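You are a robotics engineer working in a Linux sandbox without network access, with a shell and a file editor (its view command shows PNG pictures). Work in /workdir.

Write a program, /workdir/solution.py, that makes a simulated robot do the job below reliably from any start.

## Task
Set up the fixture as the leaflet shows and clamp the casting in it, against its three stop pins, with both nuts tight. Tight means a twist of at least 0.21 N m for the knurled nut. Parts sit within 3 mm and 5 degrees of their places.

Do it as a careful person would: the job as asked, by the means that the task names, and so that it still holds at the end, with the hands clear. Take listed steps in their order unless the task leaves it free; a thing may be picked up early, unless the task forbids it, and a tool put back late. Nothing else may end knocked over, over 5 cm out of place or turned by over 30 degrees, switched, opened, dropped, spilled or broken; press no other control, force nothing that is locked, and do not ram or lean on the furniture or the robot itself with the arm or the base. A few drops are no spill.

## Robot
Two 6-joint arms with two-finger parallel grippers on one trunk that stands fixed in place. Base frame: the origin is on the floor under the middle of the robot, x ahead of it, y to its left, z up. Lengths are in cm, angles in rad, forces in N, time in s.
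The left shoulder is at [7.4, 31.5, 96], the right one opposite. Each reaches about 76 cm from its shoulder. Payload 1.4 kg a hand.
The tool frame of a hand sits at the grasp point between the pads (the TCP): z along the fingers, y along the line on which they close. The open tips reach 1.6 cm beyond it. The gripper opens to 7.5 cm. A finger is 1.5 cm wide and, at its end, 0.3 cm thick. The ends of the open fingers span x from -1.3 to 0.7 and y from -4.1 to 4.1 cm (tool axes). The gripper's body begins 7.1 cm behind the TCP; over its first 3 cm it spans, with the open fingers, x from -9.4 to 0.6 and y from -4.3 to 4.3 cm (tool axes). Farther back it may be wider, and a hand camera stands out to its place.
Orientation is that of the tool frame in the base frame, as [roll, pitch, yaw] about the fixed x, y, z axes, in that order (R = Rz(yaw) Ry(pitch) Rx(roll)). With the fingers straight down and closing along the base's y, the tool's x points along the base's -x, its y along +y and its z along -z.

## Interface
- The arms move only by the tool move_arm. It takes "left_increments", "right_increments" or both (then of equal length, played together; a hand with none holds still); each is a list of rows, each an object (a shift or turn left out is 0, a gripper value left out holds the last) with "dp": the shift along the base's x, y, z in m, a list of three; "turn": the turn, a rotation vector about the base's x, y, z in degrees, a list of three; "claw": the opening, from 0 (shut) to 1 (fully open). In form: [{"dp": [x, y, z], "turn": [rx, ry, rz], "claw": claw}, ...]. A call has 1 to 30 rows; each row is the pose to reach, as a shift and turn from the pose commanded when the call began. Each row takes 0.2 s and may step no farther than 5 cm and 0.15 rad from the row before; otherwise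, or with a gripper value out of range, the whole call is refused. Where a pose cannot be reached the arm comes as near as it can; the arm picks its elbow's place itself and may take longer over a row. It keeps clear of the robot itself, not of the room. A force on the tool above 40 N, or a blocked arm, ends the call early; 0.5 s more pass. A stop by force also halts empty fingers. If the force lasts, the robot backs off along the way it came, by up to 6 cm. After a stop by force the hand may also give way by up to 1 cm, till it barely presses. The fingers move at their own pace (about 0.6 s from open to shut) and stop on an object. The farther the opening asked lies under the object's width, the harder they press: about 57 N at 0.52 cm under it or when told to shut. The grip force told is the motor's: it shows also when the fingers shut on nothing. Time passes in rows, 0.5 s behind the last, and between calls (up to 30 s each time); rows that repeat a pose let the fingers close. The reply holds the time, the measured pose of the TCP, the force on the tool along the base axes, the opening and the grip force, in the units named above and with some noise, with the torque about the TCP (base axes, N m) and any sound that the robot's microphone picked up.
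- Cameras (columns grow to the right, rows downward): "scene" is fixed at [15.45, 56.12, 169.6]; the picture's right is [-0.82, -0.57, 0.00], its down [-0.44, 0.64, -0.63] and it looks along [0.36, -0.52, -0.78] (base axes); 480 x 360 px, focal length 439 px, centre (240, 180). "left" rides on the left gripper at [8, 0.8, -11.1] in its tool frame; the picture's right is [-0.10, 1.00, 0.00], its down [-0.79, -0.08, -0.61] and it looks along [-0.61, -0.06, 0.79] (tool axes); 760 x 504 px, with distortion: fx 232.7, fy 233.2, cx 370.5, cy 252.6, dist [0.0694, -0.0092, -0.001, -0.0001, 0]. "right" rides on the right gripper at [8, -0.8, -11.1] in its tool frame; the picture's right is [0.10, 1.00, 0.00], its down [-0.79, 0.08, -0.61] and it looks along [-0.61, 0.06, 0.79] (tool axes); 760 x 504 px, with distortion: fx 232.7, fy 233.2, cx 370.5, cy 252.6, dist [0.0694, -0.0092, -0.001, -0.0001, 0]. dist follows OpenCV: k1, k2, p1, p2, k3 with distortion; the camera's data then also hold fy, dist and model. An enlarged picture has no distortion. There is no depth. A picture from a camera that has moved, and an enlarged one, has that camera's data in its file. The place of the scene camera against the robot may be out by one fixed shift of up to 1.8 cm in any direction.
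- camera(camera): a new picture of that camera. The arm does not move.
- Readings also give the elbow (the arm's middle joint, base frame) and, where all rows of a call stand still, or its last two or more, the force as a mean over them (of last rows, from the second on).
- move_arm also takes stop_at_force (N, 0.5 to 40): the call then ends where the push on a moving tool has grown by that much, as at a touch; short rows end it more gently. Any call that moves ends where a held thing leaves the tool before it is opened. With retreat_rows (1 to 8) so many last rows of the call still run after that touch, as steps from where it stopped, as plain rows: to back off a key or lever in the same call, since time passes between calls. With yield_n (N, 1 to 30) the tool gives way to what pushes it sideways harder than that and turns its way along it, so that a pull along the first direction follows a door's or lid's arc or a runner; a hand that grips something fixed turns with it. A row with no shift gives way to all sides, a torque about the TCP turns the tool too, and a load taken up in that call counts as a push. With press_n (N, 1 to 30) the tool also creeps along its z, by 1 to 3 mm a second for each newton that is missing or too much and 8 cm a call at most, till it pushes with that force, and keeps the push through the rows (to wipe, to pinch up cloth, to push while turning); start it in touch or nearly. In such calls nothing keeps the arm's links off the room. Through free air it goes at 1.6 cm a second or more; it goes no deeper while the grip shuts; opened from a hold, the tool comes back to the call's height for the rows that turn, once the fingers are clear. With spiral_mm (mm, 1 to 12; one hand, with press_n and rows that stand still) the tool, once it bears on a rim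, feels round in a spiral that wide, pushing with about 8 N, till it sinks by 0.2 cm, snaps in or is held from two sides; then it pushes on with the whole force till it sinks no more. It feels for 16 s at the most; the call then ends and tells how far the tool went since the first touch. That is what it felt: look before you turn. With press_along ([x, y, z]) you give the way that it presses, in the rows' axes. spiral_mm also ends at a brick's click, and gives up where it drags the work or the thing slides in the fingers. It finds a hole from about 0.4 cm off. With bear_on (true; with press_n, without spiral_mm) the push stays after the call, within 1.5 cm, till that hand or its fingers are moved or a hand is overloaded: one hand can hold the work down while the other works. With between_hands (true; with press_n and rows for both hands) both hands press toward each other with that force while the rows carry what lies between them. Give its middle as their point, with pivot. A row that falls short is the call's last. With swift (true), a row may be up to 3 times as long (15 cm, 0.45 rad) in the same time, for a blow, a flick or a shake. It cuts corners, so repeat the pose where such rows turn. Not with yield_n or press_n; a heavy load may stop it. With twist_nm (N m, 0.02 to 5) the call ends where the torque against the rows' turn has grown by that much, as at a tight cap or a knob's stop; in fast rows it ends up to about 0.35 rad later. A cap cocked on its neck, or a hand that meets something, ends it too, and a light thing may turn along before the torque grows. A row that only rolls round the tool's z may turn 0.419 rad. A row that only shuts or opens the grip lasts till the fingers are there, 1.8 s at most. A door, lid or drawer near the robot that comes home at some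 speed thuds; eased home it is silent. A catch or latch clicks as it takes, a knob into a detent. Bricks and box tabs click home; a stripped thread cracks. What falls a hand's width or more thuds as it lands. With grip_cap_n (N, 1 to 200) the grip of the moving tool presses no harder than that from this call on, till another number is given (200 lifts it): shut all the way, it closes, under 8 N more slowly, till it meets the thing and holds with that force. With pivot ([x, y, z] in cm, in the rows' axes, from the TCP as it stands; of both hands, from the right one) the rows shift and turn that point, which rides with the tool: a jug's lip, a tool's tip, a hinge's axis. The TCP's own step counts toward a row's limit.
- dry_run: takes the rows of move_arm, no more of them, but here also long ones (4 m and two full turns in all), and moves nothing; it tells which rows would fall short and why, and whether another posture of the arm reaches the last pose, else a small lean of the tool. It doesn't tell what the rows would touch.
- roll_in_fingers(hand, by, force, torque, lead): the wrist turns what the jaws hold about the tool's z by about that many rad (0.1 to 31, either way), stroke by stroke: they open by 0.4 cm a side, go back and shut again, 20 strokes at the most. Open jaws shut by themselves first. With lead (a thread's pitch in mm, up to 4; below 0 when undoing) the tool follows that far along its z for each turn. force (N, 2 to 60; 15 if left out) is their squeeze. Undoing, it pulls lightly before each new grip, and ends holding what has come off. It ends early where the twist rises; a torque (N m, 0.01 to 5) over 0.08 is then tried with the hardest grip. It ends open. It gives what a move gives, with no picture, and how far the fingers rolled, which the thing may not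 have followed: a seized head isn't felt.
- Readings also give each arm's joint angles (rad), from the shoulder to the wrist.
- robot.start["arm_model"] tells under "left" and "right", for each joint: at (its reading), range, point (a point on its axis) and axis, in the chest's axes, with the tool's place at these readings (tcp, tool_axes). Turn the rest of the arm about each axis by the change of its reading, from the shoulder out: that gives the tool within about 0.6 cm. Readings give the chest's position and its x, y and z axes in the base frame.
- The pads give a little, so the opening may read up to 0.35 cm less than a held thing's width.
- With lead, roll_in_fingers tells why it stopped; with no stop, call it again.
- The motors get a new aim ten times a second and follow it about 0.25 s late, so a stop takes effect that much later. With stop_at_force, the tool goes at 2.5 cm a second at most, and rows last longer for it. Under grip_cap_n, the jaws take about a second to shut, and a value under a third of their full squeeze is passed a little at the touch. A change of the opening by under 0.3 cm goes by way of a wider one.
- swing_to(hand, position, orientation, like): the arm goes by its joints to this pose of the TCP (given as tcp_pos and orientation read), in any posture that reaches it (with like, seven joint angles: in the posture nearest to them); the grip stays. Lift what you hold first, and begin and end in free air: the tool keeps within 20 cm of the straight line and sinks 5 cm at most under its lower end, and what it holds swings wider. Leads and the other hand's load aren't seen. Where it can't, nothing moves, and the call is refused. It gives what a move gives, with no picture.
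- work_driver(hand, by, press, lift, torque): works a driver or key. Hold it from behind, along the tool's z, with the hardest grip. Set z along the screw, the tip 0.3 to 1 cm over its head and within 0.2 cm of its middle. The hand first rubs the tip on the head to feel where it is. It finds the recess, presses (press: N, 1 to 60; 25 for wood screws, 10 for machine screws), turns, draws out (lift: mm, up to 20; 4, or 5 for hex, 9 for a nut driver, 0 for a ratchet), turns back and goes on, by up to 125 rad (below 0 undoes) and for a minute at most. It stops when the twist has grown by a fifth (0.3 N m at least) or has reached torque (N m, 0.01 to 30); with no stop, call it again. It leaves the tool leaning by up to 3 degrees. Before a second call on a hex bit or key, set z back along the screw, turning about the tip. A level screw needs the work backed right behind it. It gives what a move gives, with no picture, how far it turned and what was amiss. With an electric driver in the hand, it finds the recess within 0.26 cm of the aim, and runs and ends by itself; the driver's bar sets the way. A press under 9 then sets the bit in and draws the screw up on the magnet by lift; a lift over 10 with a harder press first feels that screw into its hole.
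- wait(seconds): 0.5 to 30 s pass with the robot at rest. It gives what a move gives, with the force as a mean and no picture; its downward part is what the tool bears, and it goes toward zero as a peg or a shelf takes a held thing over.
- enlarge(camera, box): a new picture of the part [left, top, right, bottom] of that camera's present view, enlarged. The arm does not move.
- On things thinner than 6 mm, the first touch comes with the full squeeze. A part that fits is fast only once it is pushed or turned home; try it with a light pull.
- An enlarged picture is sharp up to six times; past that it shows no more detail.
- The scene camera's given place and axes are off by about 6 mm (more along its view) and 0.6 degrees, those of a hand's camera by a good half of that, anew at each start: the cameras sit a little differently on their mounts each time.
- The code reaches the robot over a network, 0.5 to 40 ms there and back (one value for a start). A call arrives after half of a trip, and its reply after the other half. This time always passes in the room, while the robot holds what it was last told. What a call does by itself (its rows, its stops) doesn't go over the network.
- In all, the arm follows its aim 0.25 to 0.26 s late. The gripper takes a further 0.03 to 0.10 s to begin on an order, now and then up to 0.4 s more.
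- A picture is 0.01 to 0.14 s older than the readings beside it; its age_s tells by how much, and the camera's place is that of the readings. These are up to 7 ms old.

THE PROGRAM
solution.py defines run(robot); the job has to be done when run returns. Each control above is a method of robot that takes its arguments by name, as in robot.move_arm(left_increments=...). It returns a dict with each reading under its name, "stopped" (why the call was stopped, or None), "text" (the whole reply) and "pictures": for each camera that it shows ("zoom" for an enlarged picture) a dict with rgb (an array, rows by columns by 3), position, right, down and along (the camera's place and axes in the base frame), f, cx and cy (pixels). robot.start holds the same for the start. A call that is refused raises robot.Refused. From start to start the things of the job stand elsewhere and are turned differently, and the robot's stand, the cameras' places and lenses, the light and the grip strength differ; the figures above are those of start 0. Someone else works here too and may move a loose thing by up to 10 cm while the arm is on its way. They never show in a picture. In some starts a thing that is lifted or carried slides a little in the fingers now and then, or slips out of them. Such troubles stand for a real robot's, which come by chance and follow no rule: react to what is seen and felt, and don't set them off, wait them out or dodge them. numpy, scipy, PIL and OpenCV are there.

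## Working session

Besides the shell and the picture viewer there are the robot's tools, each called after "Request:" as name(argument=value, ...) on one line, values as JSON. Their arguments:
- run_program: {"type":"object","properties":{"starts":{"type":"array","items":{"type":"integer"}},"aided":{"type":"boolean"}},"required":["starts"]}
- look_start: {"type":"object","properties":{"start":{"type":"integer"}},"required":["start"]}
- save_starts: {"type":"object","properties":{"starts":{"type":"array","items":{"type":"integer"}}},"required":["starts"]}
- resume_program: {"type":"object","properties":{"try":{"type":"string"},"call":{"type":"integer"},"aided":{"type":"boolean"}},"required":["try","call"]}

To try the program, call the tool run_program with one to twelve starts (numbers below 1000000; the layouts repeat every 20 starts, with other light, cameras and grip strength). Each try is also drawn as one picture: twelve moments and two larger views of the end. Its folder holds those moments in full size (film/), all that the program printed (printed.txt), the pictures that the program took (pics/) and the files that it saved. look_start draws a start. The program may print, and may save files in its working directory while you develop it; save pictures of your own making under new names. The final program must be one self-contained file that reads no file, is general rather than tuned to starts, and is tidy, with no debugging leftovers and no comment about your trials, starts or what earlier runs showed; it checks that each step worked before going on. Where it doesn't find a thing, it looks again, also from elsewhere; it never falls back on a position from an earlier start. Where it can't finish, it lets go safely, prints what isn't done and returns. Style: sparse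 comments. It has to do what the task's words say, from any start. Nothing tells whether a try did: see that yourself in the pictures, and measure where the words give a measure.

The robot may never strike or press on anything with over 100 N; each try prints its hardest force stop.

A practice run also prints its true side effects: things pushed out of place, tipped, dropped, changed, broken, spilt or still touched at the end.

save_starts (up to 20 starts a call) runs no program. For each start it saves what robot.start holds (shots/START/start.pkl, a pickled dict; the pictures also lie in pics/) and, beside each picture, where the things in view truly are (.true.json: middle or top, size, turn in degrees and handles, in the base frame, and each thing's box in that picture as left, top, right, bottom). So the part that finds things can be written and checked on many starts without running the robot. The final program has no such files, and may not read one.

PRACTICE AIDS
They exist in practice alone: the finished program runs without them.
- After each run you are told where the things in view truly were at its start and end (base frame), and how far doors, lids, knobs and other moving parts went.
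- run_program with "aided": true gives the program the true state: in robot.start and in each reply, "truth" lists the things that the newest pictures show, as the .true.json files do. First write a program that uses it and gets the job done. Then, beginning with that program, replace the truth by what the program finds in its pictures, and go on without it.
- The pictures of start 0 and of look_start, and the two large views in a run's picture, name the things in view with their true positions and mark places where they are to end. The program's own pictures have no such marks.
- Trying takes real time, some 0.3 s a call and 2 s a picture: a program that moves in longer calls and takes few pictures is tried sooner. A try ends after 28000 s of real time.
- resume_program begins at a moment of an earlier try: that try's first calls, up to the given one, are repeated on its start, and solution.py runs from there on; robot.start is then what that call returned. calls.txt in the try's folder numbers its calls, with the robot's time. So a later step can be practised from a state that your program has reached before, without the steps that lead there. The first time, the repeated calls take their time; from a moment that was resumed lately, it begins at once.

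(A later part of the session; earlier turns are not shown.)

```bash
cd /workdir; cat src/g_hands.py
```

```text
# ---------------------------------------------------------------- picking and placing

CARRY = 13.0
FINE = np.r_[0.055, 0.055, 0.12, np.radians([1.3, 1.3, 1.3])]
ROUGH = np.r_[0.1, 0.1, 0.07, np.radians([1.2, 1.2, 1.5])]
SEARCH = [(0, 0), (0, 0), (0, 0), (0.17, 0), (-0.17, 0), (0, 0.17), (0, -0.17), (0, 0), (0.3, 0), (-0.3, 0)]


class Stance:
    """How the hand stands at a thing: the fingers' heading and tilt, and how wide they open."""

    def __init__(self, heading, tilt, opening, merit):
        self.heading, self.tilt, self.opening, self.merit = heading, tilt, opening, merit


class Handler(Cell):
    def obstacles(self, point, *but):
        return np.vstack([body.wires() for body in self.bodies(*but) if norm(body.pose.p - point) < 24] + [point - 50 * Z])

    def stance(self, arm, thing, pose, headings, tilt, obstacles):
        """The stance at a thing's pose that leaves the most reach, room and sight."""
        kind, options = thing.kind, []
        point = pose(Z * kind.grip)
        angles = arm.solve(pinching(point, arm.facing(point), 40))[0]
        for heading in headings:
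            tool = pinching(point, heading, tilt)
            low, miss = arm.solve(tool, angles)
            if miss < 0.05:
                high, miss = arm.solve(tool.moved(4 * Z), low)
                low[2] = min(low[2], high[2])
            merit = -5 * miss - 0.003 * abs(wrap(heading - arm.facing(point))) - 2 * max(0, 0.85 - low[2])
            if miss > 0.2:
                options.append(Stance(heading, tilt, kind.width + 1.2, merit - 1))
                continue
            eye = (tool.moved(1.5 * Z) * arm.mount).p
            near = pose(np.c_[circle(0, 0, 0.6, 6), np.zeros(6)])
            merit -= 0.5 * max([body.hides(near, eye, 0).mean() for body in self.bodies(thing)
                                if body.distance(pose.p) > 0.6], default=0)
            room = {spare: min(arm.hand(tool, min(kind.width + spare, OPENING)).distance(obstacles).min(), 0.8)
                    for spare in (0, 1.2, 2.0)}
            spare = 2.0 if room[2.0] > 0.6 else 1.2
            options.append(Stance(heading, tilt, min(kind.width + spare, OPENING), merit + min(room[0], room[spare])))
        return max(options, key=lambda stance: stance.merit)

    def plan(self, arm, thing, seat, flip=0):
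        """The stances at a thing and at its seat. They share their tilt."""
        ends, plans = [], []
        for pose in (thing.pose, seat):
            headings = arm.facing(pose.p) + np.arange(-45, 46, 15) if thing.kind.round else [wrap(pose.yaw + flip)]
            ends.append((pose, headings, self.obstacles(pose.p, thing)))
        for tilt in range(8, 45, 3):
            plans.append([self.stance(arm, thing, pose, headings, tilt, obstacles) for pose, headings, obstacles in ends])
            if min(stance.merit for stance in plans[-1]) > 0.68:
                break
        return max(plans, key=lambda plan: min(stance.merit for stance in plan) - 0.003 * plan[0].tilt)

    def pick(self, arm, thing, stance):
        kind, yaw = thing.kind, thing.pose.yaw

        def grasp(lift):
            turn = 0 if kind.round else wrap(thing.pose.yaw - yaw)
            return pinching(thing.pose(Z * kind.grip) + lift * Z, stance.heading + turn, stance.tilt)

        arm.travel(grasp(kind.high - kind.grip + 2.5), CARRY, stance.opening)
        if not self.find_again(arm, thing, 1.8):
            return False
        over = grasp(kind.high - kind.grip + 0.7)
        arm.drive(arm.line(over) + arm.line(grasp(0.6), 0.8, arm.solve(over)[0]))
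        if not self.find_again(arm, thing, 0.4):
            return False
        arm.settle(grasp(0), PINCH, ROUGH)
        in_hand = arm.pose.inverse() * thing.pose
        if abs(arm.grip(0) - kind.width + 0.15) > 0.5:
            arm.grip(stance.opening)
            return False
        self.loose.remove(thing)
        arm.held, arm.in_hand, arm.load = thing, in_hand.moved(-Y * in_hand(Z * kind.grip)[1]), kind.weight
        arm.go(arm.pose.moved(2.5 * Z), 0.7, touching=True)
        return True

    def carrying(self, arm, seat, stance):
        """The tool's pose that has the held thing at a seat."""
        if not arm.held.kind.round:
            return seat * arm.in_hand.inverse()
        axes = attitude(stance.heading, stance.tilt)
        axes = rot(np.cross(axes @ arm.in_hand.R[:, 2], Z)) @ axes
        return Pose(seat.p - axes @ arm.in_hand.p, axes)

    def watch(self, arm, margin=3.5, search=False):
        """Measures the plate and the held thing in one picture."""
        thing = arm.held
        thing.pose = arm.pose * arm.in_hand
        view = arm.look(thing.middle - 0.5 * Z, thing.kind.frame + margin)
        seen = self.locate(arm, view)
        return self.fit_held(arm, view, search) and seen

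    def bring(self, arm, seat, stance, lift):
        arm.travel(self.carrying(arm, seat.moved(lift * Z), stance), CARRY)
        self.watch(arm, 9, search=True)

    def line_up(self, arm, pose, stance):
        """Brings the held thing to a pose, by eye."""
        for _ in range(4):
            seen = self.watch(arm)
            goal, tip = self.carrying(arm, pose, stance), arm.in_hand(Z * arm.held.kind.low)
            near = norm(arm.miss(goal, tip)[:3]) < 0.3
            arm.settle(goal, tip, FINE)
            if seen and near:
                return

    def lift_of(self, arm, seat):
        return (arm.pose * arm.in_hand).p[2] - seat.p[2]

    def lower(self, arm, seat, stance, lift, force):
        push = arm.in_hand(Z * arm.held.kind.low), -force * Z
        arm.go(self.carrying(arm, seat.moved(lift * Z), stance), 0.6, push=push)
        return push

    def enter(self, arm, seat, stance, entry):
        """Gets the held thing into its hole or onto its stud, which it meets at the entry's height over the seat."""
        bias = np.zeros(3)
        for offset in SEARCH:
            aim = seat.moved(bias + yawed(stance.heading) @ vec(*offset, 0))
            self.line_up(arm, aim.moved((entry + 0.25) * Z), stance)
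            push = self.lower(arm, aim, stance, entry - 0.25, 2.0)
            if self.lift_of(arm, aim) > entry - 0.45:
                arm.wiggle(push, 0.7)
            if self.lift_of(arm, aim) < entry - 0.45:
                return
            # It stands on the rim, so its height is known, and with that its distance from the camera.
            arm.relax()
            if self.watch(arm):
                if self.lift_of(arm, aim) < entry - 0.45:
                    return
                ray = unit((arm.pose * arm.in_hand)(Z * arm.held.kind.low) - (arm.pose * arm.mount).p)
                bias = ray / ray[2] * np.clip(self.lift_of(arm, seat) - entry + 0.08, -0.25, 0.25)
            arm.go(self.carrying(arm, seat.moved(bias + (entry + 0.35) * Z), stance))
        raise Trouble(f'the {arm.held.kind.name} does not go into its place')

    def let_go(self, arm, stance):
        thing, arm.load = arm.held, 0.0
        arm.relax()
        thing.pose, arm.held = arm.pose * arm.in_hand, None
        arm.grip(stance.opening)
        arm.go(arm.pose.moved(max(thing.kind.high - thing.kind.grip + 1, 2.5) * Z), 0.8)
        return thing

    def inspect(self, arm, thing, seat):
        """Measures a thing that was put at a seat. Tells whether it is there or just above."""
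        view = arm.look(Body(thing.solids, seat).corners().mean(0), thing.kind.frame + 5)
        thing.pose = seat
        self.placed.append(thing)
        self.locate(arm, view)
        self.placed.remove(thing)
        fits = [self.fit_thing(arm, view, Thing(thing.kind, seat.moved(lift * Z)), 0.1, 0.25, 0.02, 0.25)
                for lift in (0, 0.5, 1.0)]
        best = max(fits, key=lambda fit: fit.support - 0.1 * abs(fit.pose.p[2] - seat.p[2]))
        thing.pose = best.pose
        return best.support > 0.5
```

```bash
cd /workdir; cat src/h_job.py; cat dev/h.py; cat dev/r.py
```

```text
# ---------------------------------------------------------------- the job

CASTING_SEAT = Pose(BOSS + vec(0.085, -0.08, PAD.high))
STRAP_HEIGHT = PAD.high + CASTING.solids[0].high
WASHER_HEIGHT = STRAP_HEIGHT + STRAP.high
NUT_HEIGHT = WASHER_HEIGHT + WASHER.high
STAGE = vec(-9.0, -6.0, 0)
THREAD_START = STUD_TOP - 0.77
PITCH = 0.125


class Job(Handler):
    def park(self, arm):
        self.take_viewpoint(arm, 0)

    def next_of(self, arm, kind):
        for number in range(len(VIEWPOINTS) + 1):
            things = [thing for thing in self.loose if thing.kind is kind]
            if things:
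                return min(things, key=lambda thing: (round(thing.pose.p[0] / 4), abs(thing.pose.p[1])))
            self.survey(arm, SUPPLY[arm.side], number)
        raise Trouble(f'no {kind.name} is found')

    def fetch(self, arm, kind, seat):
        """Takes a part of a kind. Gives the stance for its seat."""
        for attempt in range(5):
            thing = self.next_of(arm, kind)
            first, last = self.plan(arm, thing, seat)
            if self.pick(arm, thing, first):
                return last
            self.survey(arm, SUPPLY[arm.side], attempt)
        raise Trouble(f'no {kind.name} can be taken')

    def insert(self, arm, seat, stance, entry):
        self.bring(arm, seat, stance, entry + 2.2)
        arm.go(self.carrying(arm, seat.moved((entry + 0.4) * Z), stance), 0.6)
        self.enter(arm, seat, stance, entry)
        push = self.lower(arm, seat, stance, 0.1, 2.0)
        if self.lift_of(arm, seat) > 0.25:
            arm.wiggle(push, 0.7)
            self.lift_of(arm, seat)
        thing = self.let_go(arm, stance)
        self.inspect(arm, thing, seat)
        thing.pose = seat
        self.placed.append(thing)

    def set_part(self, kind, seat, entry):
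        self.insert(self.left, seat, self.fetch(self.left, kind, seat), entry)

    def set_casting(self):
        arm, clear = self.right, CASTING_SEAT.moved(vec(-0.65, 0.7, 0))
        stance = self.fetch(arm, CASTING, clear)
        self.bring(arm, clear, stance, 7.0)
        grip = arm.in_hand(Z * CASTING.grip)
        for lift in (3.3, 0.6):
            goal = self.carrying(arm, clear.moved(lift * Z), stance)
            arm.go(goal, 0.7)
            self.watch(arm, 9)
            arm.settle(self.carrying(arm, clear.moved(lift * Z), stance), grip, 2 * ROUGH)
        arm.go(self.carrying(arm, clear, stance), 0.4, touching=True)
        arm.load = 0.0
        for force in (vec(4, -4, -1, 0, 0, -15), vec(8, -8, -1, 0, 0, -25)):
            arm.go(self.carrying(arm, CASTING_SEAT, stance), 0.3, push=(grip, force))
            self.watch(arm, 9)
        thing = self.let_go(arm, stance)
        self.inspect(arm, thing, CASTING_SEAT)
        self.placed.append(thing)

    def set_strap(self, x, y):
        """The right hand lays the strap on the plate, where the left one can take it the right way round."""
        flip = 0 if x > 0 else 180
        arm, stage = self.right, Pose(STAGE, yawed(110 if flip else -50))
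        stance = self.fetch(arm, STRAP, stage)
        self.bring(arm, stage, stance, 2.2)
        arm.go(self.carrying(arm, stage.moved(0.5 * Z), stance), 0.6)
        arm.settle(self.carrying(arm, stage.moved(0.4 * Z), stance), PINCH, 2 * ROUGH)
        self.lower(arm, stage, stance, 0.05, 0.5)
        thing = self.let_go(arm, stance)
        self.loose.append(thing)
        self.park(arm)
        arm, seat = self.left, Pose((x, y, STRAP_HEIGHT), yawed(flip))
        first, last = self.plan(arm, thing, seat, flip)
        if not self.pick(arm, thing, first):
            raise Trouble('pick failed')
        self.insert(arm, seat, last, STUD_TOP - STRAP_HEIGHT)

    def plan_strokes(self, arm, stud):
        """The tilt at which the hand swings widest about a stud, and the headings at the swing's ends."""
        low, high = (stud + Z * (height + NUT.grip) for height in (NUT_HEIGHT, STUD_TOP))
        obstacles, facing, plans = self.obstacles(stud), arm.facing(stud), []
        for tilt in range(11, 45, 3):
            ends = []
            for way in (1, -1):
                angles, end = arm.solve(pinching(high, facing, 40))[0], facing
                for heading in facing + way * np.arange(10, 71, 5):
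                    angles, miss = arm.solve(pinching(high, heading, tilt), angles)
                    if miss > 0.05 or arm.hand(pinching(low, heading, tilt), NUT.width + 1.6).distance(obstacles).min() < 0.5:
                        break
                    end = heading
                ends.append(end)
            plans.append((ends[0] - ends[1] - 0.1 * tilt, tilt, *ends))
        return max(plans)[1:]

    def turn_nut(self, arm, stud, degrees, step, **options):
        """Turns the hand clockwise about a stud, following the thread."""
        start = arm.pose
        return arm.follow([start.turned_about(stud, -np.radians(angle) * Z).moved(-angle / 360 * PITCH * Z)
                           for angle in np.linspace(0, degrees, 2 + int(degrees / step))[1:]], touching=True, **options)

    def start_nut(self, arm, stud, tilt, first, last):
        seat, stance = Pose(stud + THREAD_START * Z), Stance(first - (first - last) / 4, tilt, NUT.width + 1.6, 0)
        nut = self.next_of(arm, NUT)
        headings = arm.facing(nut.pose.p) + np.arange(-45, 46, 15)
        if not self.pick(arm, nut, self.stance(arm, nut, nut.pose, headings, tilt, self.obstacles(nut.pose.p, nut))):
            raise Trouble('pick failed')
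        entry = STUD_TOP - THREAD_START
        self.bring(arm, seat, stance, entry + 2.2)
        arm.go(self.carrying(arm, seat.moved((entry + 0.4) * Z), stance), 0.6)
        self.line_up(arm, seat.moved((entry + 0.25) * Z), stance)
        push = self.lower(arm, seat, stance, entry - 0.25, 2.0)
        if self.lift_of(arm, seat) > 0.3:
            arm.wiggle(push, 0.7)
        self.lift_of(arm, seat)
        self.turn_nut(arm, stud, stance.heading - last, 5, push=push)
        self.lift_of(arm, seat)
        self.watch(arm)
        arm.relax()
        nut.pose, arm.held = seat, None
        self.placed.append(nut)
        return nut

    def set_nut(self, x, y):
        arm, stud = self.left, vec(x, y, 0)
        tilt, first, last = self.plan_strokes(arm, stud)
        dbg('STROKES', tilt, first, last)
        nut = self.start_nut(arm, stud, tilt, first, last)
        height = THREAD_START
        for stroke in range(60):
            point = stud + Z * (height + NUT.grip)
            arm.follow([pinching(point, heading, tilt) for heading in np.linspace(last, first, 2 + int((first - last) / 8))],
                       opening=NUT.width + 1.6)
            dbg('  back', arm.miss(pinching(point, first, tilt), PINCH) * D, arm.twist(stud))
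            if stroke % 5 == 0 or height < NUT_HEIGHT + 0.15:
                self.placed.remove(nut)
                if self.inspect(arm, nut, Pose(stud + height * Z)):
                    height = (height + nut.pose.p[2]) / 2
                nut.pose = Pose(stud + height * Z)
                self.placed.append(nut)
            done = self.turn_nut(arm, stud, first - last, 8, opening=NUT.width - 0.22, twist_nm=0.3,
                                 push=(PINCH, -1.0 * Z))
            dbg('  stroke', stroke, height, done, arm.twist(stud), arm.read('finger_force'), arm.read('gripper_width'),
                arm.read('wrist_force'), bearing(-arm.pose.R[:, 0]) - last)
            height -= (first - last) / 360 * PITCH
            if not done or arm.twist(stud) > 0.3:
                break
        arm.relax()
        point = stud + Z * (NUT_HEIGHT + NUT.grip)
        arm.follow([pinching(point, heading, tilt)
                    for heading in np.linspace(bearing(-arm.pose.R[:, 0]), first, 2 + int((first - last) / 8))], opening=NUT.width + 1.6)
        arm.settle(pinching(point, first, tilt), PINCH, ROUGH)
        arm.grip(0)
        for torque in (0, 10, 20, 30, 40, 50, 50):
            self.turn_nut(arm, stud, 0.5, 8, push=(PINCH, vec(0, 0, 0, 0, 0, -torque)))
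            arm.take_reading(self.robot.wait(seconds=0.5))
            dbg('  tighten', torque, arm.twist(stud), arm.read('torque'), arm.read('wrist_force'), bearing(-arm.pose.R[:, 0]) - first)
        arm.relax()
        arm.grip(NUT.width + 1.6)
        arm.go(arm.pose.moved(3 * Z), 0.8)
        self.placed.remove(nut)
        self.inspect(arm, nut, Pose(stud + NUT_HEIGHT * Z))
        self.placed.append(nut)

    def work(self):
        for arm in (self.right, self.left):
            self.park(arm)
        for arm in (self.right, self.left):
            self.find_plate(arm)
            self.survey(arm, SUPPLY[arm.side])
        for kind in (PAD, PIN, POST):
            for x, y in HOLES[kind.name]:
                self.set_part(kind, Pose((x, y, 0)), SPIGOT)
        self.park(self.left)
        self.set_casting()
        for x, y in STUDS:
            self.park(self.left)
            self.set_strap(x, y)
        for x, y in STUDS:
            self.set_part(WASHER, Pose((x, y, WASHER_HEIGHT)), STUD_TOP - WASHER_HEIGHT)
        for x, y in STUDS:
            self.set_nut(x, y)
        self.park(self.left)


SUPPLY = {'left': [PAD, PIN, POST, WASHER, NUT], 'right': [CASTING, STRAP]}


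def run(robot):
    Job(robot).work()
import pickle,time,os,sys,traceback
np.set_printoptions(precision=2,suppress=True,linewidth=250,floatmode="fixed",sign=" ")
D=vec(1,1,1,57.3,57.3,57.3)
class DBG: n=0;log=[];f=None;dir='.';draw=True;truth={};k=0
def dbg(*a):
    if DBG.f is None: DBG.f=open(DBG.dir+'/dbg.txt','w')
    print('%03d'%DBG.n,*[round(float(x),2) if isinstance(x,(float,np.floating)) else x for x in a],file=DBG.f,flush=True)
class Logged:
    def __init__(s,r): s.r=r;s.start=DBG.start=pickle.load(open(RESUME,'rb'))['start'] if RESUME else dict(r.start);s.Refused=getattr(r,'Refused',Exception)
    def __getattr__(s,name):
        def call(**k):
            r=getattr(s.r,name)(**k);DBG.n+=1
            DBG.log.append((name,k,{a:({c:{x:y for x,y in p.items() if x!='rgb'} for c,p in b.items()} if a=='pictures' else b) for a,b in r.items()}))
            if r.get('stopped'): dbg('STOPPED',r['stopped'])
            t=r.get('text','')
            for w in ('reach','sound','heard','clear of','thud','click'):
                if w in t: dbg('TEXT',[l for l in t.split('\n') if w in l][0][:260]);break
            return r
        return call
def _draw(view,pts,tag,col=(255,0,255)):
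    if not DBG.draw: return
    if getattr(view,'im',None) is None: view.im=view.rgb.copy();view.n=DBG.n
    for p in view.project(pts):
        if np.abs(p).max()<5000: cv2.circle(view.im,(int(round(p[0]*8)),int(round(p[1]*8))),6,col,-1,cv2.LINE_AA,3)
    cv2.imwrite(DBG.dir+'/o_%03d.jpg'%view.n,view.im[...,::-1],[1,88])
_fe=fit_edges
def fit_edges(view,model,*a,**k):
    f=_fe(view,model,*a,**k);DBG.fit=f;DBG.model=model;return f
def _last(view,col):
    P,_,c,_=DBG.model(DBG.fit.values,None);p=view.pose;view.pose=c;_draw(view,P,'',col);view.pose=p
def hook(cls,name):
    def deco(g):
        f=getattr(cls,name,None)
        if f: setattr(cls,name,lambda *a,**k:g(f,*a,**k))
    return deco
@hook(Cell,'register')
def _(f,c,arm,view,*a,**k):
    p=arm.pose;r=f(c,arm,view,*a,**k);dbg(' reg',arm.side[0],r,DBG.fit.support,DBG.fit.count,p.to(arm.pose)*D);_last(view,(0,255,0));return r
@hook(Cell,'calibrate')
def _(f,c,arm,view,*a,**k):
    p=arm.mount;r=f(c,arm,view,*a,**k);dbg(' cal',arm.side[0],r,DBG.fit.support,DBG.fit.count,p.to(arm.mount)*D);_last(view,(0,255,255));return r
@hook(Cell,'scan')
def _(f,c,arm,view,*a,**k):
    t=time.time();r=f(c,arm,view,*a,**k);dbg(' scan',time.time()-t,'; '.join('%s %s %.0f s%.2f m%.2f'%(x.kind.name,x.pose.p,x.pose.yaw,x.support,x.merit) for x in r))
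    for x in r: _draw(view,x.pose(x.edges(view.pose.p,.15)[0]),'')
    return r
_fb=fit_body
def fit_body(view,body,*a,**k):
    f=_fb(view,body,*a,**k);DBG.fits.append((f,DBG.model,f.support));return f
DBG.fits=[]
def _chosen(view,pose,col=(255,0,255)):
    s=' '.join('%.2f%s'%(x[2],'*' if x[0].pose is pose else '') for x in DBG.fits)
    for f,m,_ in DBG.fits:
        if f.pose is pose: DBG.fit,DBG.model=f,m;_last(view,col)
    return s
@hook(Cell,'find_again')
def _(f,c,arm,thing,*a,**k):
    DBG.fits=[];p=thing.pose;r=f(c,arm,thing,*a,**k);dbg(' again',thing.kind.name,r,_chosen(DBG.view,thing.pose),p.to(thing.pose)*D);return r
@hook(Cell,'fit_held')
def _(f,c,arm,view,*a,**k):
    DBG.fits=[];p=arm.in_hand;r=f(c,arm,view,*a,**k);dbg(' held',r,_chosen(view,arm.held.pose),p.to(arm.in_hand)*D,'at',arm.held.pose(Z*arm.held.kind.low),arm.held.pose.lean,arm.held.pose.yaw);return r
@hook(Handler,'inspect')
def _(f,c,arm,thing,seat,*a,**k):
    DBG.fits=[];r=f(c,arm,thing,seat,*a,**k);dbg('INSPECT',thing.kind.name,r,_chosen(DBG.view,thing.pose),seat.to(thing.pose)*D);return r
@hook(Handler,'plan')
def _(f,c,arm,thing,seat,*a,**k):
    t=time.time();r=f(c,arm,thing,seat,*a,**k);dbg('PLAN',thing.kind.name,thing.pose.p,seat.p,*['h%.0f t%.0f o%.1f m%.2f'%(s.heading,s.tilt,s.opening,s.merit) for s in r],time.time()-t);return r
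@hook(Handler,'lift_of')
def _(f,c,arm,seat):
    r=f(c,arm,seat);dbg('  lift',r,((arm.pose*arm.in_hand)(Z*arm.held.kind.low)-seat.p)[:2]);return r
KINDS={k.name:k for k in (PAD,PIN,POST,WASHER,NUT,STRAP,CASTING)}
def _pack(v):
    if isinstance(v,Thing): return ('T',v.kind.name,v.pose.p,v.pose.R)
    if isinstance(v,Pose): return ('P',v.p,v.R)
    if isinstance(v,list): return [_pack(x) for x in v]
    return v
def _unpack(v):
    if isinstance(v,tuple) and v[0]=='T': return Thing(KINDS[v[1]],Pose(*v[2:]))
    if isinstance(v,tuple) and v[0]=='P': return Pose(*v[1:])
    if isinstance(v,list): return [_unpack(x) for x in v]
    return v
def checkpoint(c):
    st={'n':DBG.n,'start':DBG.start,'cell':{k:_pack(v) for k,v in vars(c).items() if k not in('robot','left','right','studs','bolts')}}
    for a in (c.left,c.right):
        st[a.side]={k:_pack(v) for k,v in vars(a).items() if k not in('robot','chain','friction','casing','lens')};st[a.side+'f']=vars(a.friction)
        st[a.side]['reading']={k:v for k,v in a.reading.items() if k!='pictures'}
    pickle.dump(st,open(DBG.dir+'/ck_%03d.pkl'%DBG.n,'wb'));dbg('CHECKPOINT')
RESUME=None
def resume(c):
    if not RESUME: return False
    st=pickle.load(open(RESUME,'rb'));DBG.n=st['n']
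    for k,v in st['cell'].items(): setattr(c,k,_unpack(v))
    for a in (c.left,c.right):
        for k,v in st[a.side].items(): setattr(a,k,_unpack(v))
        vars(a.friction).update(st[a.side+'f'])
    return True
@hook(Arm,'look')
def _(f,arm,*a,**k):
    DBG.view=f(arm,*a,**k);return DBG.view
@hook(Arm,'nudge')
def _(f,arm,goal,pt,*a,**k):
    p=arm.pose;r=f(arm,goal,pt,*a,**k);dbg('  nudge',goal(pt)-p(pt),'->',goal(pt)-arm.pose(pt),(arm.pose.to(goal)*D)[3:].round(1));return r
@hook(Arm,'go')
def _(f,arm,goal,*a,**k):
    r=f(arm,goal,*a,**k);dbg('  go',arm.pose.to(goal)*D,'F',arm.read('wrist_force'));return r
@hook(Arm,'grip')
def _(f,arm,o,*a,**k):
    p=arm.pose;r=f(arm,o,*a,**k);dbg('  grip',o,r,arm.read('finger_force'),p.to(arm.pose)*D);return r
_run=run
def run(robot):
    try: _run(Logged(robot))
    finally: pickle.dump((({k:v for k,v in DBG.start.items()}),DBG.log),open(DBG.dir+'/log.pkl','wb'))
DBG.views={}
@hook(Arm,'look')
def _(f,arm,*a,**k):
    v=f(arm,*a,**k)
    if os.environ.get('KEEP'): DBG.views[DBG.n]=(v,arm)
    return v
@hook(Arm,'travel')
def _(f,arm,goal,*a,**k):
    r=f(arm,goal,*a,**k);dbg('  travel',arm.side[0],arm.pose.to(goal)*D,'elb',arm.motors[2],'fr',np.degrees(arm.friction.state[:,0]),np.degrees(arm.friction.state[:,1]));return r
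RESUME='/workdir/runs/014_start0/ck_211.pkl'
```

```bash
cd /workdir; cat runs/021_start2/dbg.txt | cut -c1-220; cat runs/021_start2/printed.txt | tail -20; ls runs/021_start2 runs/021_start2/film
```

```text
002   travel r [-0.08  0.17 -0.14  0.26  0.13  0.40] elb 1.53 fr [ 0.05 -0.03  0.04 -0.03  0.00 -0.07] [ 0.24  0.82  0.48  0.45  0.38  0.38]
004   travel l [ 0.15  0.30  0.20  0.57 -0.54  0.36] elb 1.54 fr [-0.07 -0.08 -0.02 -0.02  0.12 -0.00] [ 0.22  0.74  0.47  0.44  0.28  0.32]
005   travel r [-0.10 -0.02 -0.14 -0.05  0.19 -0.30] elb 1.53 fr [ 0.05 -0.03  0.08 -0.03  0.04 -0.02] [ 0.23  0.82  0.51  0.45  0.35  0.34]
006  cal r True 0.92 122 [ 0.30 -0.09  0.07 -0.05  0.16  0.09]
008   travel r [ 0.20 -0.22  0.12  0.18 -0.41 -0.41] elb 0.85 fr [-0.02 -0.24  0.18 -0.13  0.10  0.02] [ 0.19  0.64  0.44  0.52  0.40  0.37]
009  reg r True 0.84 447 [-2.26 -0.51  0.53  1.48 -4.44 -3.91]
010   travel r [-0.05 -0.11 -0.17  0.06  0.42  0.21] elb 1.54 fr [-0.09 -0.15  0.18 -0.12  0.02 -0.06] [ 0.24  0.58  0.44  0.53  0.45  0.41]
011  reg r False 0.16 133 [ 0.00  0.00  0.00  0.00  0.00  0.00]
012  scan 3.74 strap [  3.98 -43.43  -0.42] -1 s0.55 m1.18; strap [  4.32 -38.52  -0.42] -0 s0.54 m1.12; casting [  1.32 -30.09  -2.13] -10 s0.57 m1.08
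013   travel l [-0.05 -0.01  0.06 -0.01 -0.11 -0.02] elb 1.54 fr [-0.07 -0.16 -0.02 -0.02  0.12 -0.00] [ 0.22  0.81  0.47  0.44  0.28  0.32]
014  cal l True 0.89 109 [-0.43 -0.04  0.56 -0.15  0.06  0.07]
016   travel l [ 0.05 -0.08 -0.02 -0.12 -0.30  0.08] elb 0.96 fr [-0.05 -0.21  0.02 -0.10  0.15  0.04] [ 0.23  0.78  0.44  0.49  0.31  0.34]
017  reg l True 0.91 479 [-3.01  1.08  0.16 -1.73 -1.74  2.18]
018   travel l [ 0.13 -0.07 -0.31 -0.36  0.48 -0.13] elb 1.54 fr [-0.07 -0.02 -0.01 -0.11  0.04 -0.01] [ 0.25  0.66  0.41  0.49  0.38  0.38]
019  reg l True 0.79 601 [ 0.75  0.37  0.46 -0.17 -0.32  0.29]
020  scan 4.45 rest pad [ 6.73 27.25 -0.00] 0 s1.00 m1.81; rest pad [ 1.28 22.75 -0.00] 0 s0.98 m1.78; rest pad [ 1.28 31.76 -0.01] -0 s0.95 m1.77; stop pin [ 1.29 18.24 -0.02] 0 s0.96 m1.65; rest pad [  8.37  22.41   0.
020 PLAN rest pad [ 1.28 22.75 -0.00] [ 3.90  3.50  0.00] h-9 t32 o3.8 m0.80 h-12 t32 o3.8 m0.75 3.25
021   travel l [-0.04 -0.06 -0.24  0.07  0.25 -0.12] elb 1.73 fr [-0.07  0.11 -0.02 -0.11  0.05 -0.03] [ 0.25  0.74  0.41  0.49  0.38  0.39]
022  again rest pad True 0.69* 0.33 0.21 [ 0.25 -0.04 -0.20 -0.09 -0.18  0.00]
024  again rest pad True 0.71* [ 0.08 -0.01 -0.03 -0.22  1.01  0.00]
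025   nudge [ 0.15 -0.08 -0.48] -> [ 0.00 -0.03  0.06] [ 0.20  0.20 -0.10]
026   grip 0 1.64 55.1 [ 0.02 -0.03  0.01 -0.08 -0.05 -0.04]
027   go [ 0.31 -0.07  0.44 -0.19 -0.89 -0.03] F [ 4.30 -1.10 -2.30]
028   travel l [ 0.16  0.04  0.13 -0.23 -0.26 -0.03] elb 1.14 fr [-0.13  0.04 -0.06 -0.06 -0.03 -0.09] [ 0.22  0.71  0.38  0.46  0.35  0.37]
029  reg l True 0.97 397 [-0.07  0.14 -0.06  0.32  0.07 -0.28]
029  held True 0.87* [ 0.01 -0.00 -0.07 -0.03  1.02  0.02] at [ 3.57  3.65  2.05] 1.55 -4.2
030   go [ 0.08 -0.09  0.17 -0.35 -0.31 -0.15] F [ 0.30  0.00  0.90]
031  reg l True 0.89 245 [ 0.01  0.02  0.02  0.07 -0.07  0.04]
031  held True 0.86* [ 0.09  0.00 -0.11  0.11  0.24 -0.07] at [ 3.67  3.66  0.29] 0.61 -3.78
032   nudge [ 0.23 -0.16 -0.04] -> [ 0.22 -0.14  0.29] [-0.30 -0.60 -0.40]
033   nudge [ 0.22 -0.14  0.29] -> [ 0.04  0.01  0.17] [ 0.10 -0.20 -0.50]
034   go [ 0.08  0.02  0.28  0.20  0.10  0.26] F [ 1.00 -0.80  1.50]
034   lift 0.87 [-0.07 -0.03]
034   lift 0.87 [-0.07 -0.03]
035   go [ 0.00  0.04  0.13  0.17  0.04  0.05] F [-2.60  0.70  3.30]
035   lift -0.03 [-0.00 -0.05]
037   grip 3.8 3.84 0.0 [-0.01  0.00 -0.01  0.01  0.02 -0.00]
038   go [-0.03  0.00  0.20 -0.14 -0.30 -0.02] F [-0.90  0.10 -1.90]
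039  reg l True 0.93 369 [-0.00  0.09 -0.06  0.08  0.07  0.16]
039 INSPECT rest pad True 0.82* 0.56 0.34 [-0.01  0.02 -0.03  0.10  0.12  0.00]
039 PLAN rest pad [ 1.28 31.76 -0.01] [ 0.00 -6.00  0.00] h2 t32 o3.8 m0.80 h-37 t32 o3.8 m0.80 2.93
040   travel l [-0.20 -0.18 -0.19 -0.07  0.25 -0.12] elb 1.74 fr [-0.06 -0.24  0.10 -0.24 -0.08 -0.09] [ 0.18  0.79  0.35  0.44  0.32  0.33]
041  again rest pad True 0.79* 0.35 0.22 [-0.03  0.25 -0.25  0.25 -1.04  0.00]
043  again rest pad True 0.68* [ 0.06  0.04 -0.04 -0.11 -0.27 -0.00]
044   nudge [-0.08  0.00 -0.79] -> [ 0.01 -0.00  0.03] [-0.10 -0.20 -0.10]
045   grip 0 1.65 54.3 [ 0.05  0.00  0.02  0.01 -0.14  0.00]
046   go [ 0.19  0.01  0.17  0.02 -0.29  0.00] F [ 2.20  0.10 -3.00]
047   travel l [ 0.24  0.24 -0.16  0.64 -0.33  0.26] elb 0.88 fr [-0.11 -0.09  0.06 -0.21 -0.11 -0.16] [ 0.16  0.84  0.33  0.43  0.34  0.29]
048  reg l True 1.0 282 [-0.10 -0.06 -0.03  0.19  0.01 -0.07]
048  held True 0.81 0.93* 0.88 [ 0.09 -0.02 -0.11  0.04  3.90 -0.03] at [-0.55 -6.22  2.38] 3.95 -39.91
049   go [ 0.05 -0.12  0.26 -0.11 -0.01  0.01] F [ 4.30 -4.40  0.00]
050  reg l True 0.96 321 [ 0.05  0.14 -0.05  0.07  0.13  0.06]
050  held True 0.80* [ 0.05  0.02 -0.06 -0.07 -0.22  0.06] at [-0.05 -5.68  0.11] 0.14 -39.49
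051   nudge [ 0.05 -0.32  0.14] -> [ 0.17 -0.11  0.26] [ 0.50 -0.20  0.20]
052   nudge [ 0.17 -0.11  0.26] -> [ 0.10 -0.10  0.18] [ 0.40  0.10  0.60]
053   nudge [ 0.10 -0.10  0.18] -> [ 0.18 -0.12  0.08] [ 0.50 -0.10  0.40]
054   nudge [ 0.18 -0.12  0.08] -> [-0.05  0.08  0.07] [ 1.00  0.50  0.70]
055   nudge [-0.05  0.08  0.07] -> [ 0.12 -0.11  0.31] [ 0.70  0.20  0.40]
056   nudge [ 0.12 -0.11  0.31] -> [ 0.12 -0.01  0.08] [ 1.00  0.20  0.30]
057   nudge [ 0.12 -0.01  0.08] -> [ 0.14 -0.09  0.30] [ 0.80  0.30  0.40]
058   nudge [ 0.14 -0.09  0.30] -> [ 0.14 -0.07  0.27] [ 0.90  0.30  0.60]
059   nudge [ 0.14 -0.07  0.27] -> [ 0.10 -0.06  0.13] [ 1.00  0.40  0.40]
060   nudge [ 0.10 -0.06  0.13] -> [ 0.08 -0.06  0.10] [ 0.90  0.50  0.40]
061  reg l True 0.97 320 [ 0.02  0.01  0.02 -0.02 -0.04 -0.00]
061  held True 0.80* [ 0.01  0.00 -0.01 -0.04  0.01  0.03] at [-0.07 -5.93  0.17] 1.06 -39.96
062   nudge [ 0.07 -0.07  0.08] -> [ 0.01  0.02  0.04] [ 1.20  0.60  0.20]
063   go [ 0.03 -0.14  0.56  0.13 -0.38  0.14] F [-3.80  2.60  1.00]
063   lift 0.59 [-0.05  0.13]
063   lift 0.59 [-0.05  0.13]
064   go [ 0.06 -0.09  0.18 -0.11 -0.28 -0.01] F [-1.60  1.50  3.80]
064   lift -0.08 [-0.07  0.09]
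066   grip 3.8 3.8 0.0 [ 0.00 -0.00  0.01 -0.00 -0.00 -0.00]
067   go [ 0.04  0.02  0.06  0.20  0.11  0.06] F [ 1.50  0.40 -2.00]
068  reg l True 1.0 334 [ 0.01  0.02 -0.00  0.04 -0.01  0.04]
068 INSPECT rest pad True 0.75* 0.44 0.23 [-0.01  0.02 -0.02 -0.03  0.06 -0.00]
068 PLAN rest pad [  8.37  22.41   0.01] [-3.90  3.50  0.00] h-8 t23 o3.8 m0.75 h-1 t23 o3.8 m0.01 5.23
069   travel l [-0.12 -0.26 -0.28 -0.36 -0.01 -0.19] elb 0.84 fr [-0.09 -0.30  0.02 -0.08 -0.15 -0.01] [ 0.15  0.85  0.43  0.52  0.30  0.25]
070  again rest pad True 0.43 0.54* 0.35 [-1.54  0.58  0.02  0.25 -0.47  0.00]
072  again rest pad False 0.48 [ 0.00  0.00  0.00  0.00  0.00  0.00]
073   travel l [-0.12  0.00 -0.31  0.26  0.47 -0.03] elb 1.53 fr [-0.05 -0.23  0.09 -0.10 -0.08  0.00] [ 0.14  0.81  0.46  0.50  0.33  0.25]
074  reg l True 0.77 602 [ 0.14 -0.22  0.07 -0.62 -0.29  0.10]
075  scan 4.29 rest pad [  6.76  27.28   0.00] 0 s1.00 m1.79; stop pin [ 1.30 18.26 -0.01] -0 s0.97 m1.64; knurled nut [-10.00  16.37  -1.98] -0 s0.85 m1.58; stop pin [ 6.81 31.78 -0.01] -0 s0.96 m1.56; knurled nut [-11.
075 PLAN rest pad [  6.76  27.28   0.00] [-3.90  3.50  0.00] h-3 t17 o3.8 m0.59 h-17 t17 o3.8 m0.38 4.87
076   travel l [ 0.23  0.01  0.17 -0.08 -0.71  0.13] elb 0.76 fr [-0.06 -0.38  0.09 -0.20 -0.08  0.04] [ 0.14  0.74  0.46  0.54  0.33  0.23]
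077  again rest pad True 0.93* 0.41 0.26 [ 0.05  0.04 -0.23 -0.11 -0.27  0.00]
079  again rest pad True 0.79* [-0.08 -0.01  0.02 -0.08 -0.40 -0.00]
080   nudge [-0.36  0.09 -0.97] -> [-0.09  0.05 -0.26] [-0.10 -0.20 -0.00]
081   nudge [-0.09  0.05 -0.26] -> [-0.11  0.05 -0.25] [-0.10 -0.10 -0.00]
082   nudge [-0.11  0.05 -0.25] -> [-0.11  0.05 -0.25] [-0.10 -0.10 -0.00]
083   nudge [-0.11  0.05 -0.25] -> [-0.07  0.04 -0.04] [-0.10 -0.10 -0.00]
084   grip 0 1.65 54.6 [-0.06  0.02 -0.08  0.02  0.38  0.01]
085   go [ 0.14 -0.00  0.33 -0.02 -0.54  0.00] F [ 0.10 -0.40 -2.10]
086   travel l [-0.02  0.03  0.27 -0.24 -0.29 -0.02] elb 1.06 fr [-0.08 -0.27  0.26 -0.28  0.01  0.02] [ 0.14  0.81  0.53  0.58  0.36  0.23]
087  reg l True 0.92 555 [-0.03  0.03 -0.00  0.42 -0.20  0.02]
087  held True 0.77 0.93* 0.92 [-0.24 -0.02  0.11 -0.10  1.09  0.04] at [-3.70  3.45  1.89] 1.54 -13.53
088   go [ 0.08  0.06  0.28 -0.02 -0.29  0.15] F [ 4.20 -2.70 -1.00]
089  reg l True 0.69 197 [ 0.03  0.07 -0.00  0.13 -0.03  0.24]
089  held True 0.82* [ 0.03 -0.01 -0.04 -0.30  1.78  0.10] at [-4.05  3.55  0.14] 2.11 -13.48
090   nudge [ 0.15 -0.05  0.11] -> [-0.21  0.15  0.07] [-0.60 -1.10  0.10]
091   nudge [-0.21  0.15  0.07] -> [ 0.02 -0.06  0.10] [-1.00 -1.60  0.30]
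092   go [-0.06  0.02  0.64 -0.03 -0.16 -0.19] F [ 4.60 -3.40 -0.70]
092   lift 0.51 [ 0.05 -0.01]
092   lift 0.51 [ 0.05 -0.01]
093   go [-0.05  0.01  0.26  0.09  0.08 -0.01] F [-4.30  3.20  2.80]
093   lift -0.16 [ 0.05 -0.01]
095   grip 3.8 3.84 0.1 [ 0.00 -0.00  0.01 -0.01 -0.01 -0.00]
096   go [-0.01  0.01 -0.14 -0.01  0.02 -0.00] F [-0.90  0.60 -2.30]
097  reg l True 0.77 252 [-0.02  0.00 -0.05  0.08  0.04 -0.14]
097 INSPECT rest pad True 0.79* 0.71 0.15 [-0.01 -0.03 -0.08  0.01  0.20 -0.00]
097 PLAN stop pin [ 1.30 18.26 -0.01] [ 5.79 -5.50  0.00] h-14 t44 o3.4 m0.80 h-19 t44 o3.4 m0.75 4.21
098   travel l [ 0.14 -0.08  0.17  0.02 -0.17 -0.23] elb 1.94 fr [-0.09 -0.39  0.26 -0.25  0.06 -0.01] [ 0.15  0.89  0.50  0.50  0.31  0.25]
099  again stop pin True 0.86* 0.56 0.46 [ 0.03  0.05 -0.21  0.18 -0.08  0.00]
101  again stop pin True 0.85* [-0.10  0.02 -0.00  0.09  0.49 -0.00]
102   nudge [-0.07 -0.00 -0.60] -> [-0.03  0.05 -0.07] [ 0.20 -0.30 -0.10]
103   grip 0 1.27 55.0 [ 0.15 -0.02  0.10 -0.04 -0.52 -0.21]
104   go [ 0.18 -0.07  0.04 -0.13 -0.23 -0.07] F [ 0.30 -1.00 -2.70]
105   travel l [ 0.12 -0.23  0.27 -0.33 -0.51  0.02] elb 0.97 fr [-0.04 -0.39  0.22 -0.28  0.13 -0.05] [ 0.17  0.90  0.48  0.51  0.32  0.30]
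106  reg l True 0.91 255 [ 0.05 -0.00  0.10  0.03 -0.03 -0.49]
106  held True 0.83* 0.84 0.86 [ 0.12 -0.00  0.07  0.01  0.27 -0.01] at [ 5.62 -5.24  1.89] 0.86 -5.79
107   go [ 0.09 -0.21  0.28 -0.43 -0.41  0.09] F [-1.30  1.10  0.20]
108  reg l True 1.0 171 [ 0.01  0.04  0.00 -0.05  0.02  0.05]
108  held True 0.80* [ 0.10  0.01 -0.11 -0.12  2.07  0.12] at [ 5.48 -5.14  0.12] 2.63 -5.32
109   nudge [ 0.30 -0.36  0.13] -> [ 0.12 -0.06 -0.05] [-0.40 -1.90 -0.10]
110   nudge [ 0.12 -0.06 -0.05] -> [ 0.04 -0.09 -0.05] [-0.50 -1.80 -0.00]
111   nudge [ 0.04 -0.09 -0.05] -> [ 0.08 -0.07 -0.04] [-0.40 -1.90 -0.20]
112   nudge [ 0.08 -0.07 -0.04] -> [-0.07  0.09 -0.18] [ 0.00 -1.50 -0.20]
113   nudge [-0.07  0.09 -0.18] -> [ 0.09 -0.07  0.11] [-0.40 -1.70  0.00]
114   nudge [ 0.09 -0.07  0.11] -> [ 0.10 -0.08  0.30] [-0.30 -1.60  0.00]
115   nudge [ 0.10 -0.08  0.30] -> [ 0.17 -0.09  0.19] [-0.10 -1.60 -0.20]
116   nudge [ 0.17 -0.09  0.19] -> [ 0.02 -0.05  0.18] [-0.10 -1.20  0.10]
117  reg l True 1.0 171 [-0.02  0.04 -0.03  0.09  0.04  0.03]
117  held True 0.83* [ 0.01 -0.00 -0.01 -0.04  0.55  0.04] at [ 5.72 -5.39  0.03] 1.83 -5.38
118   nudge [ 0.07 -0.11  0.22] -> [ 0.18 -0.16  0.24] [-0.40 -1.90 -0.00]
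119   nudge [ 0.18 -0.16  0.24] -> [ 0.02 -0.04  0.30] [-0.00 -1.40 -0.00]
120   nudge [ 0.02 -0.04  0.30] -> [ 0.07  0.00  0.30] [-0.10 -1.40  0.40]
121   nudge [ 0.07  0.00  0.30] -> [ 0.02 -0.05  0.19] [-0.30 -1.30  0.50]
122   go [ 0.08 -0.09  0.65  0.26 -0.34  0.00] F [ 6.20 -4.20 -0.90]
122   lift 0.5 [-0.11  0.07]
122   lift 0.5 [-0.11  0.07]
123   go [ 0.07 -0.07  0.18 -0.12 -0.25  0.05] F [-5.20  3.80  3.90]
123   lift -0.09 [-0.09  0.08]
125   grip 3.4 3.37 0.0 [ 0.02  0.03  0.02  0.03 -0.09  0.08]
126   go [ 0.04 -0.02 -0.06  0.09  0.14 -0.00] F [-1.20  1.20 -1.70]
127  reg l True 1.0 189 [-0.02 -0.01 -0.02 -0.01  0.04 -0.06]
127 INSPECT stop pin True 0.93* 0.63 0.59 [ 0.03 -0.01  0.01  0.11  0.07 -0.00]
127 PLAN stop pin [ 6.81 18.26 -0.00] [ 5.79  7.20  0.00] h-12 t29 o3.4 m0.80 h-8 t29 o2.6 m0.75 2.3
128   travel l [-0.13 -0.06 -0.04 -0.29 -0.01 -0.28] elb 1.16 fr [-0.01 -0.48  0.20 -0.20  0.17  0.01] [ 0.19  0.84  0.58  0.56  0.31  0.35]
129  again stop pin True 0.89* 0.48 0.31 [-0.03  0.02 -0.24  0.21  0.03  0.00]
131  again stop pin True 0.79* [-0.06 -0.01  0.03  0.02  0.68 -0.00]
132   nudge [-0.16 -0.07 -0.82] -> [-0.12 -0.08 -0.12] [-0.30 -0.10 -0.30]
133   nudge [-0.12 -0.08 -0.12] -> [-0.12  0.01 -0.07] [-0.00 -0.10 -0.10]
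134   grip 0 1.27 54.7 [ 0.05 -0.01  0.01 -0.05 -0.19 -0.00]
135   go [ 0.17 -0.04  0.10 -0.10 -0.38 -0.00] F [-0.60 -1.60 -2.30]
136 STOPPED stopped in row 8 (left hand): the held thing left the tool; the commanded pose is now the measured one
  File "solution.py", line 1346, in insert
    self.bring(arm, seat, stance, entry + 2.2)
    ~~~~~~~~~~^^^^^^^^^^^^^^^^^^^^^^^^^^^^^^^^
  File "solution.py", line 1248, in bring
    arm.travel(self.carrying(arm, seat.moved(lift * Z), stance), CARRY)
    ~~~~~~~~~~^^^^^^^^^^^^^^^^^^^^^^^^^^^^^^^^^^^^^^^^^^^^^^^^^^^^^^^^^
  File "solution.py", line 1545, in <lambda>
    if f: setattr(cls,name,lambda *a,**k:g(f,*a,**k))
                                         ~^^^^^^^^^^
  File "solution.py", line 1632, in _
    r=f(arm,goal,*a,**k);dbg('  travel',arm.side[0],arm.pose.to(goal)*D,'elb',arm.motors[2],'fr',np.degrees(arm.friction.state[:,0]),np.degrees(arm.friction.state[:,1]));return r
  File "solution.py", line 910, in travel
    if self.drive(self.route(goal, height), opening=opening):
       ~~~~~~~~~~^^^^^^^^^^^^^^^^^^^^^^^^^^^^^^^^^^^^^^^^^^^
  File "solution.py", line 858, in drive
    if not self.send(aims + aims[-1:], opening, **options):
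           ~~~~~~~~~^^^^^^^^^^^^^^^^^^^^^^^^^^^^^^^^^^^^^^
  File "solution.py", line 834, in send
    raise Lost(f'the {self.held.kind.name} has slipped out of the fingers')
<run_path>.Lost: the stop pin has slipped out of the fingers
runs/021_start2:
calls.txt
dbg.txt
film
film.png
log.pkl
o_006.jpg
o_009.jpg
o_011.jpg
o_012.jpg
o_014.jpg
o_017.jpg
o_019.jpg
o_020.jpg
o_022.jpg
o_024.jpg
o_029.jpg
o_031.jpg
o_039.jpg
o_041.jpg
o_043.jpg
o_048.jpg
o_050.jpg
o_061.jpg
o_068.jpg
o_070.jpg
o_074.jpg
o_075.jpg
o_077.jpg
o_079.jpg
o_087.jpg
o_089.jpg
o_097.jpg
o_099.jpg
o_101.jpg
o_106.jpg
o_108.jpg
o_117.jpg
o_127.jpg
o_129.jpg
o_131.jpg
pics
printed.txt
solution.py

runs/021_start2/film:
00_0s.png
01_11s.png
02_31s.png
03_49s.png
04_72s.png
05_86s.png
06_104s.png
07_121s.png
08_151s.png
09_169s.png
10_201s.png
11_218s.png
```

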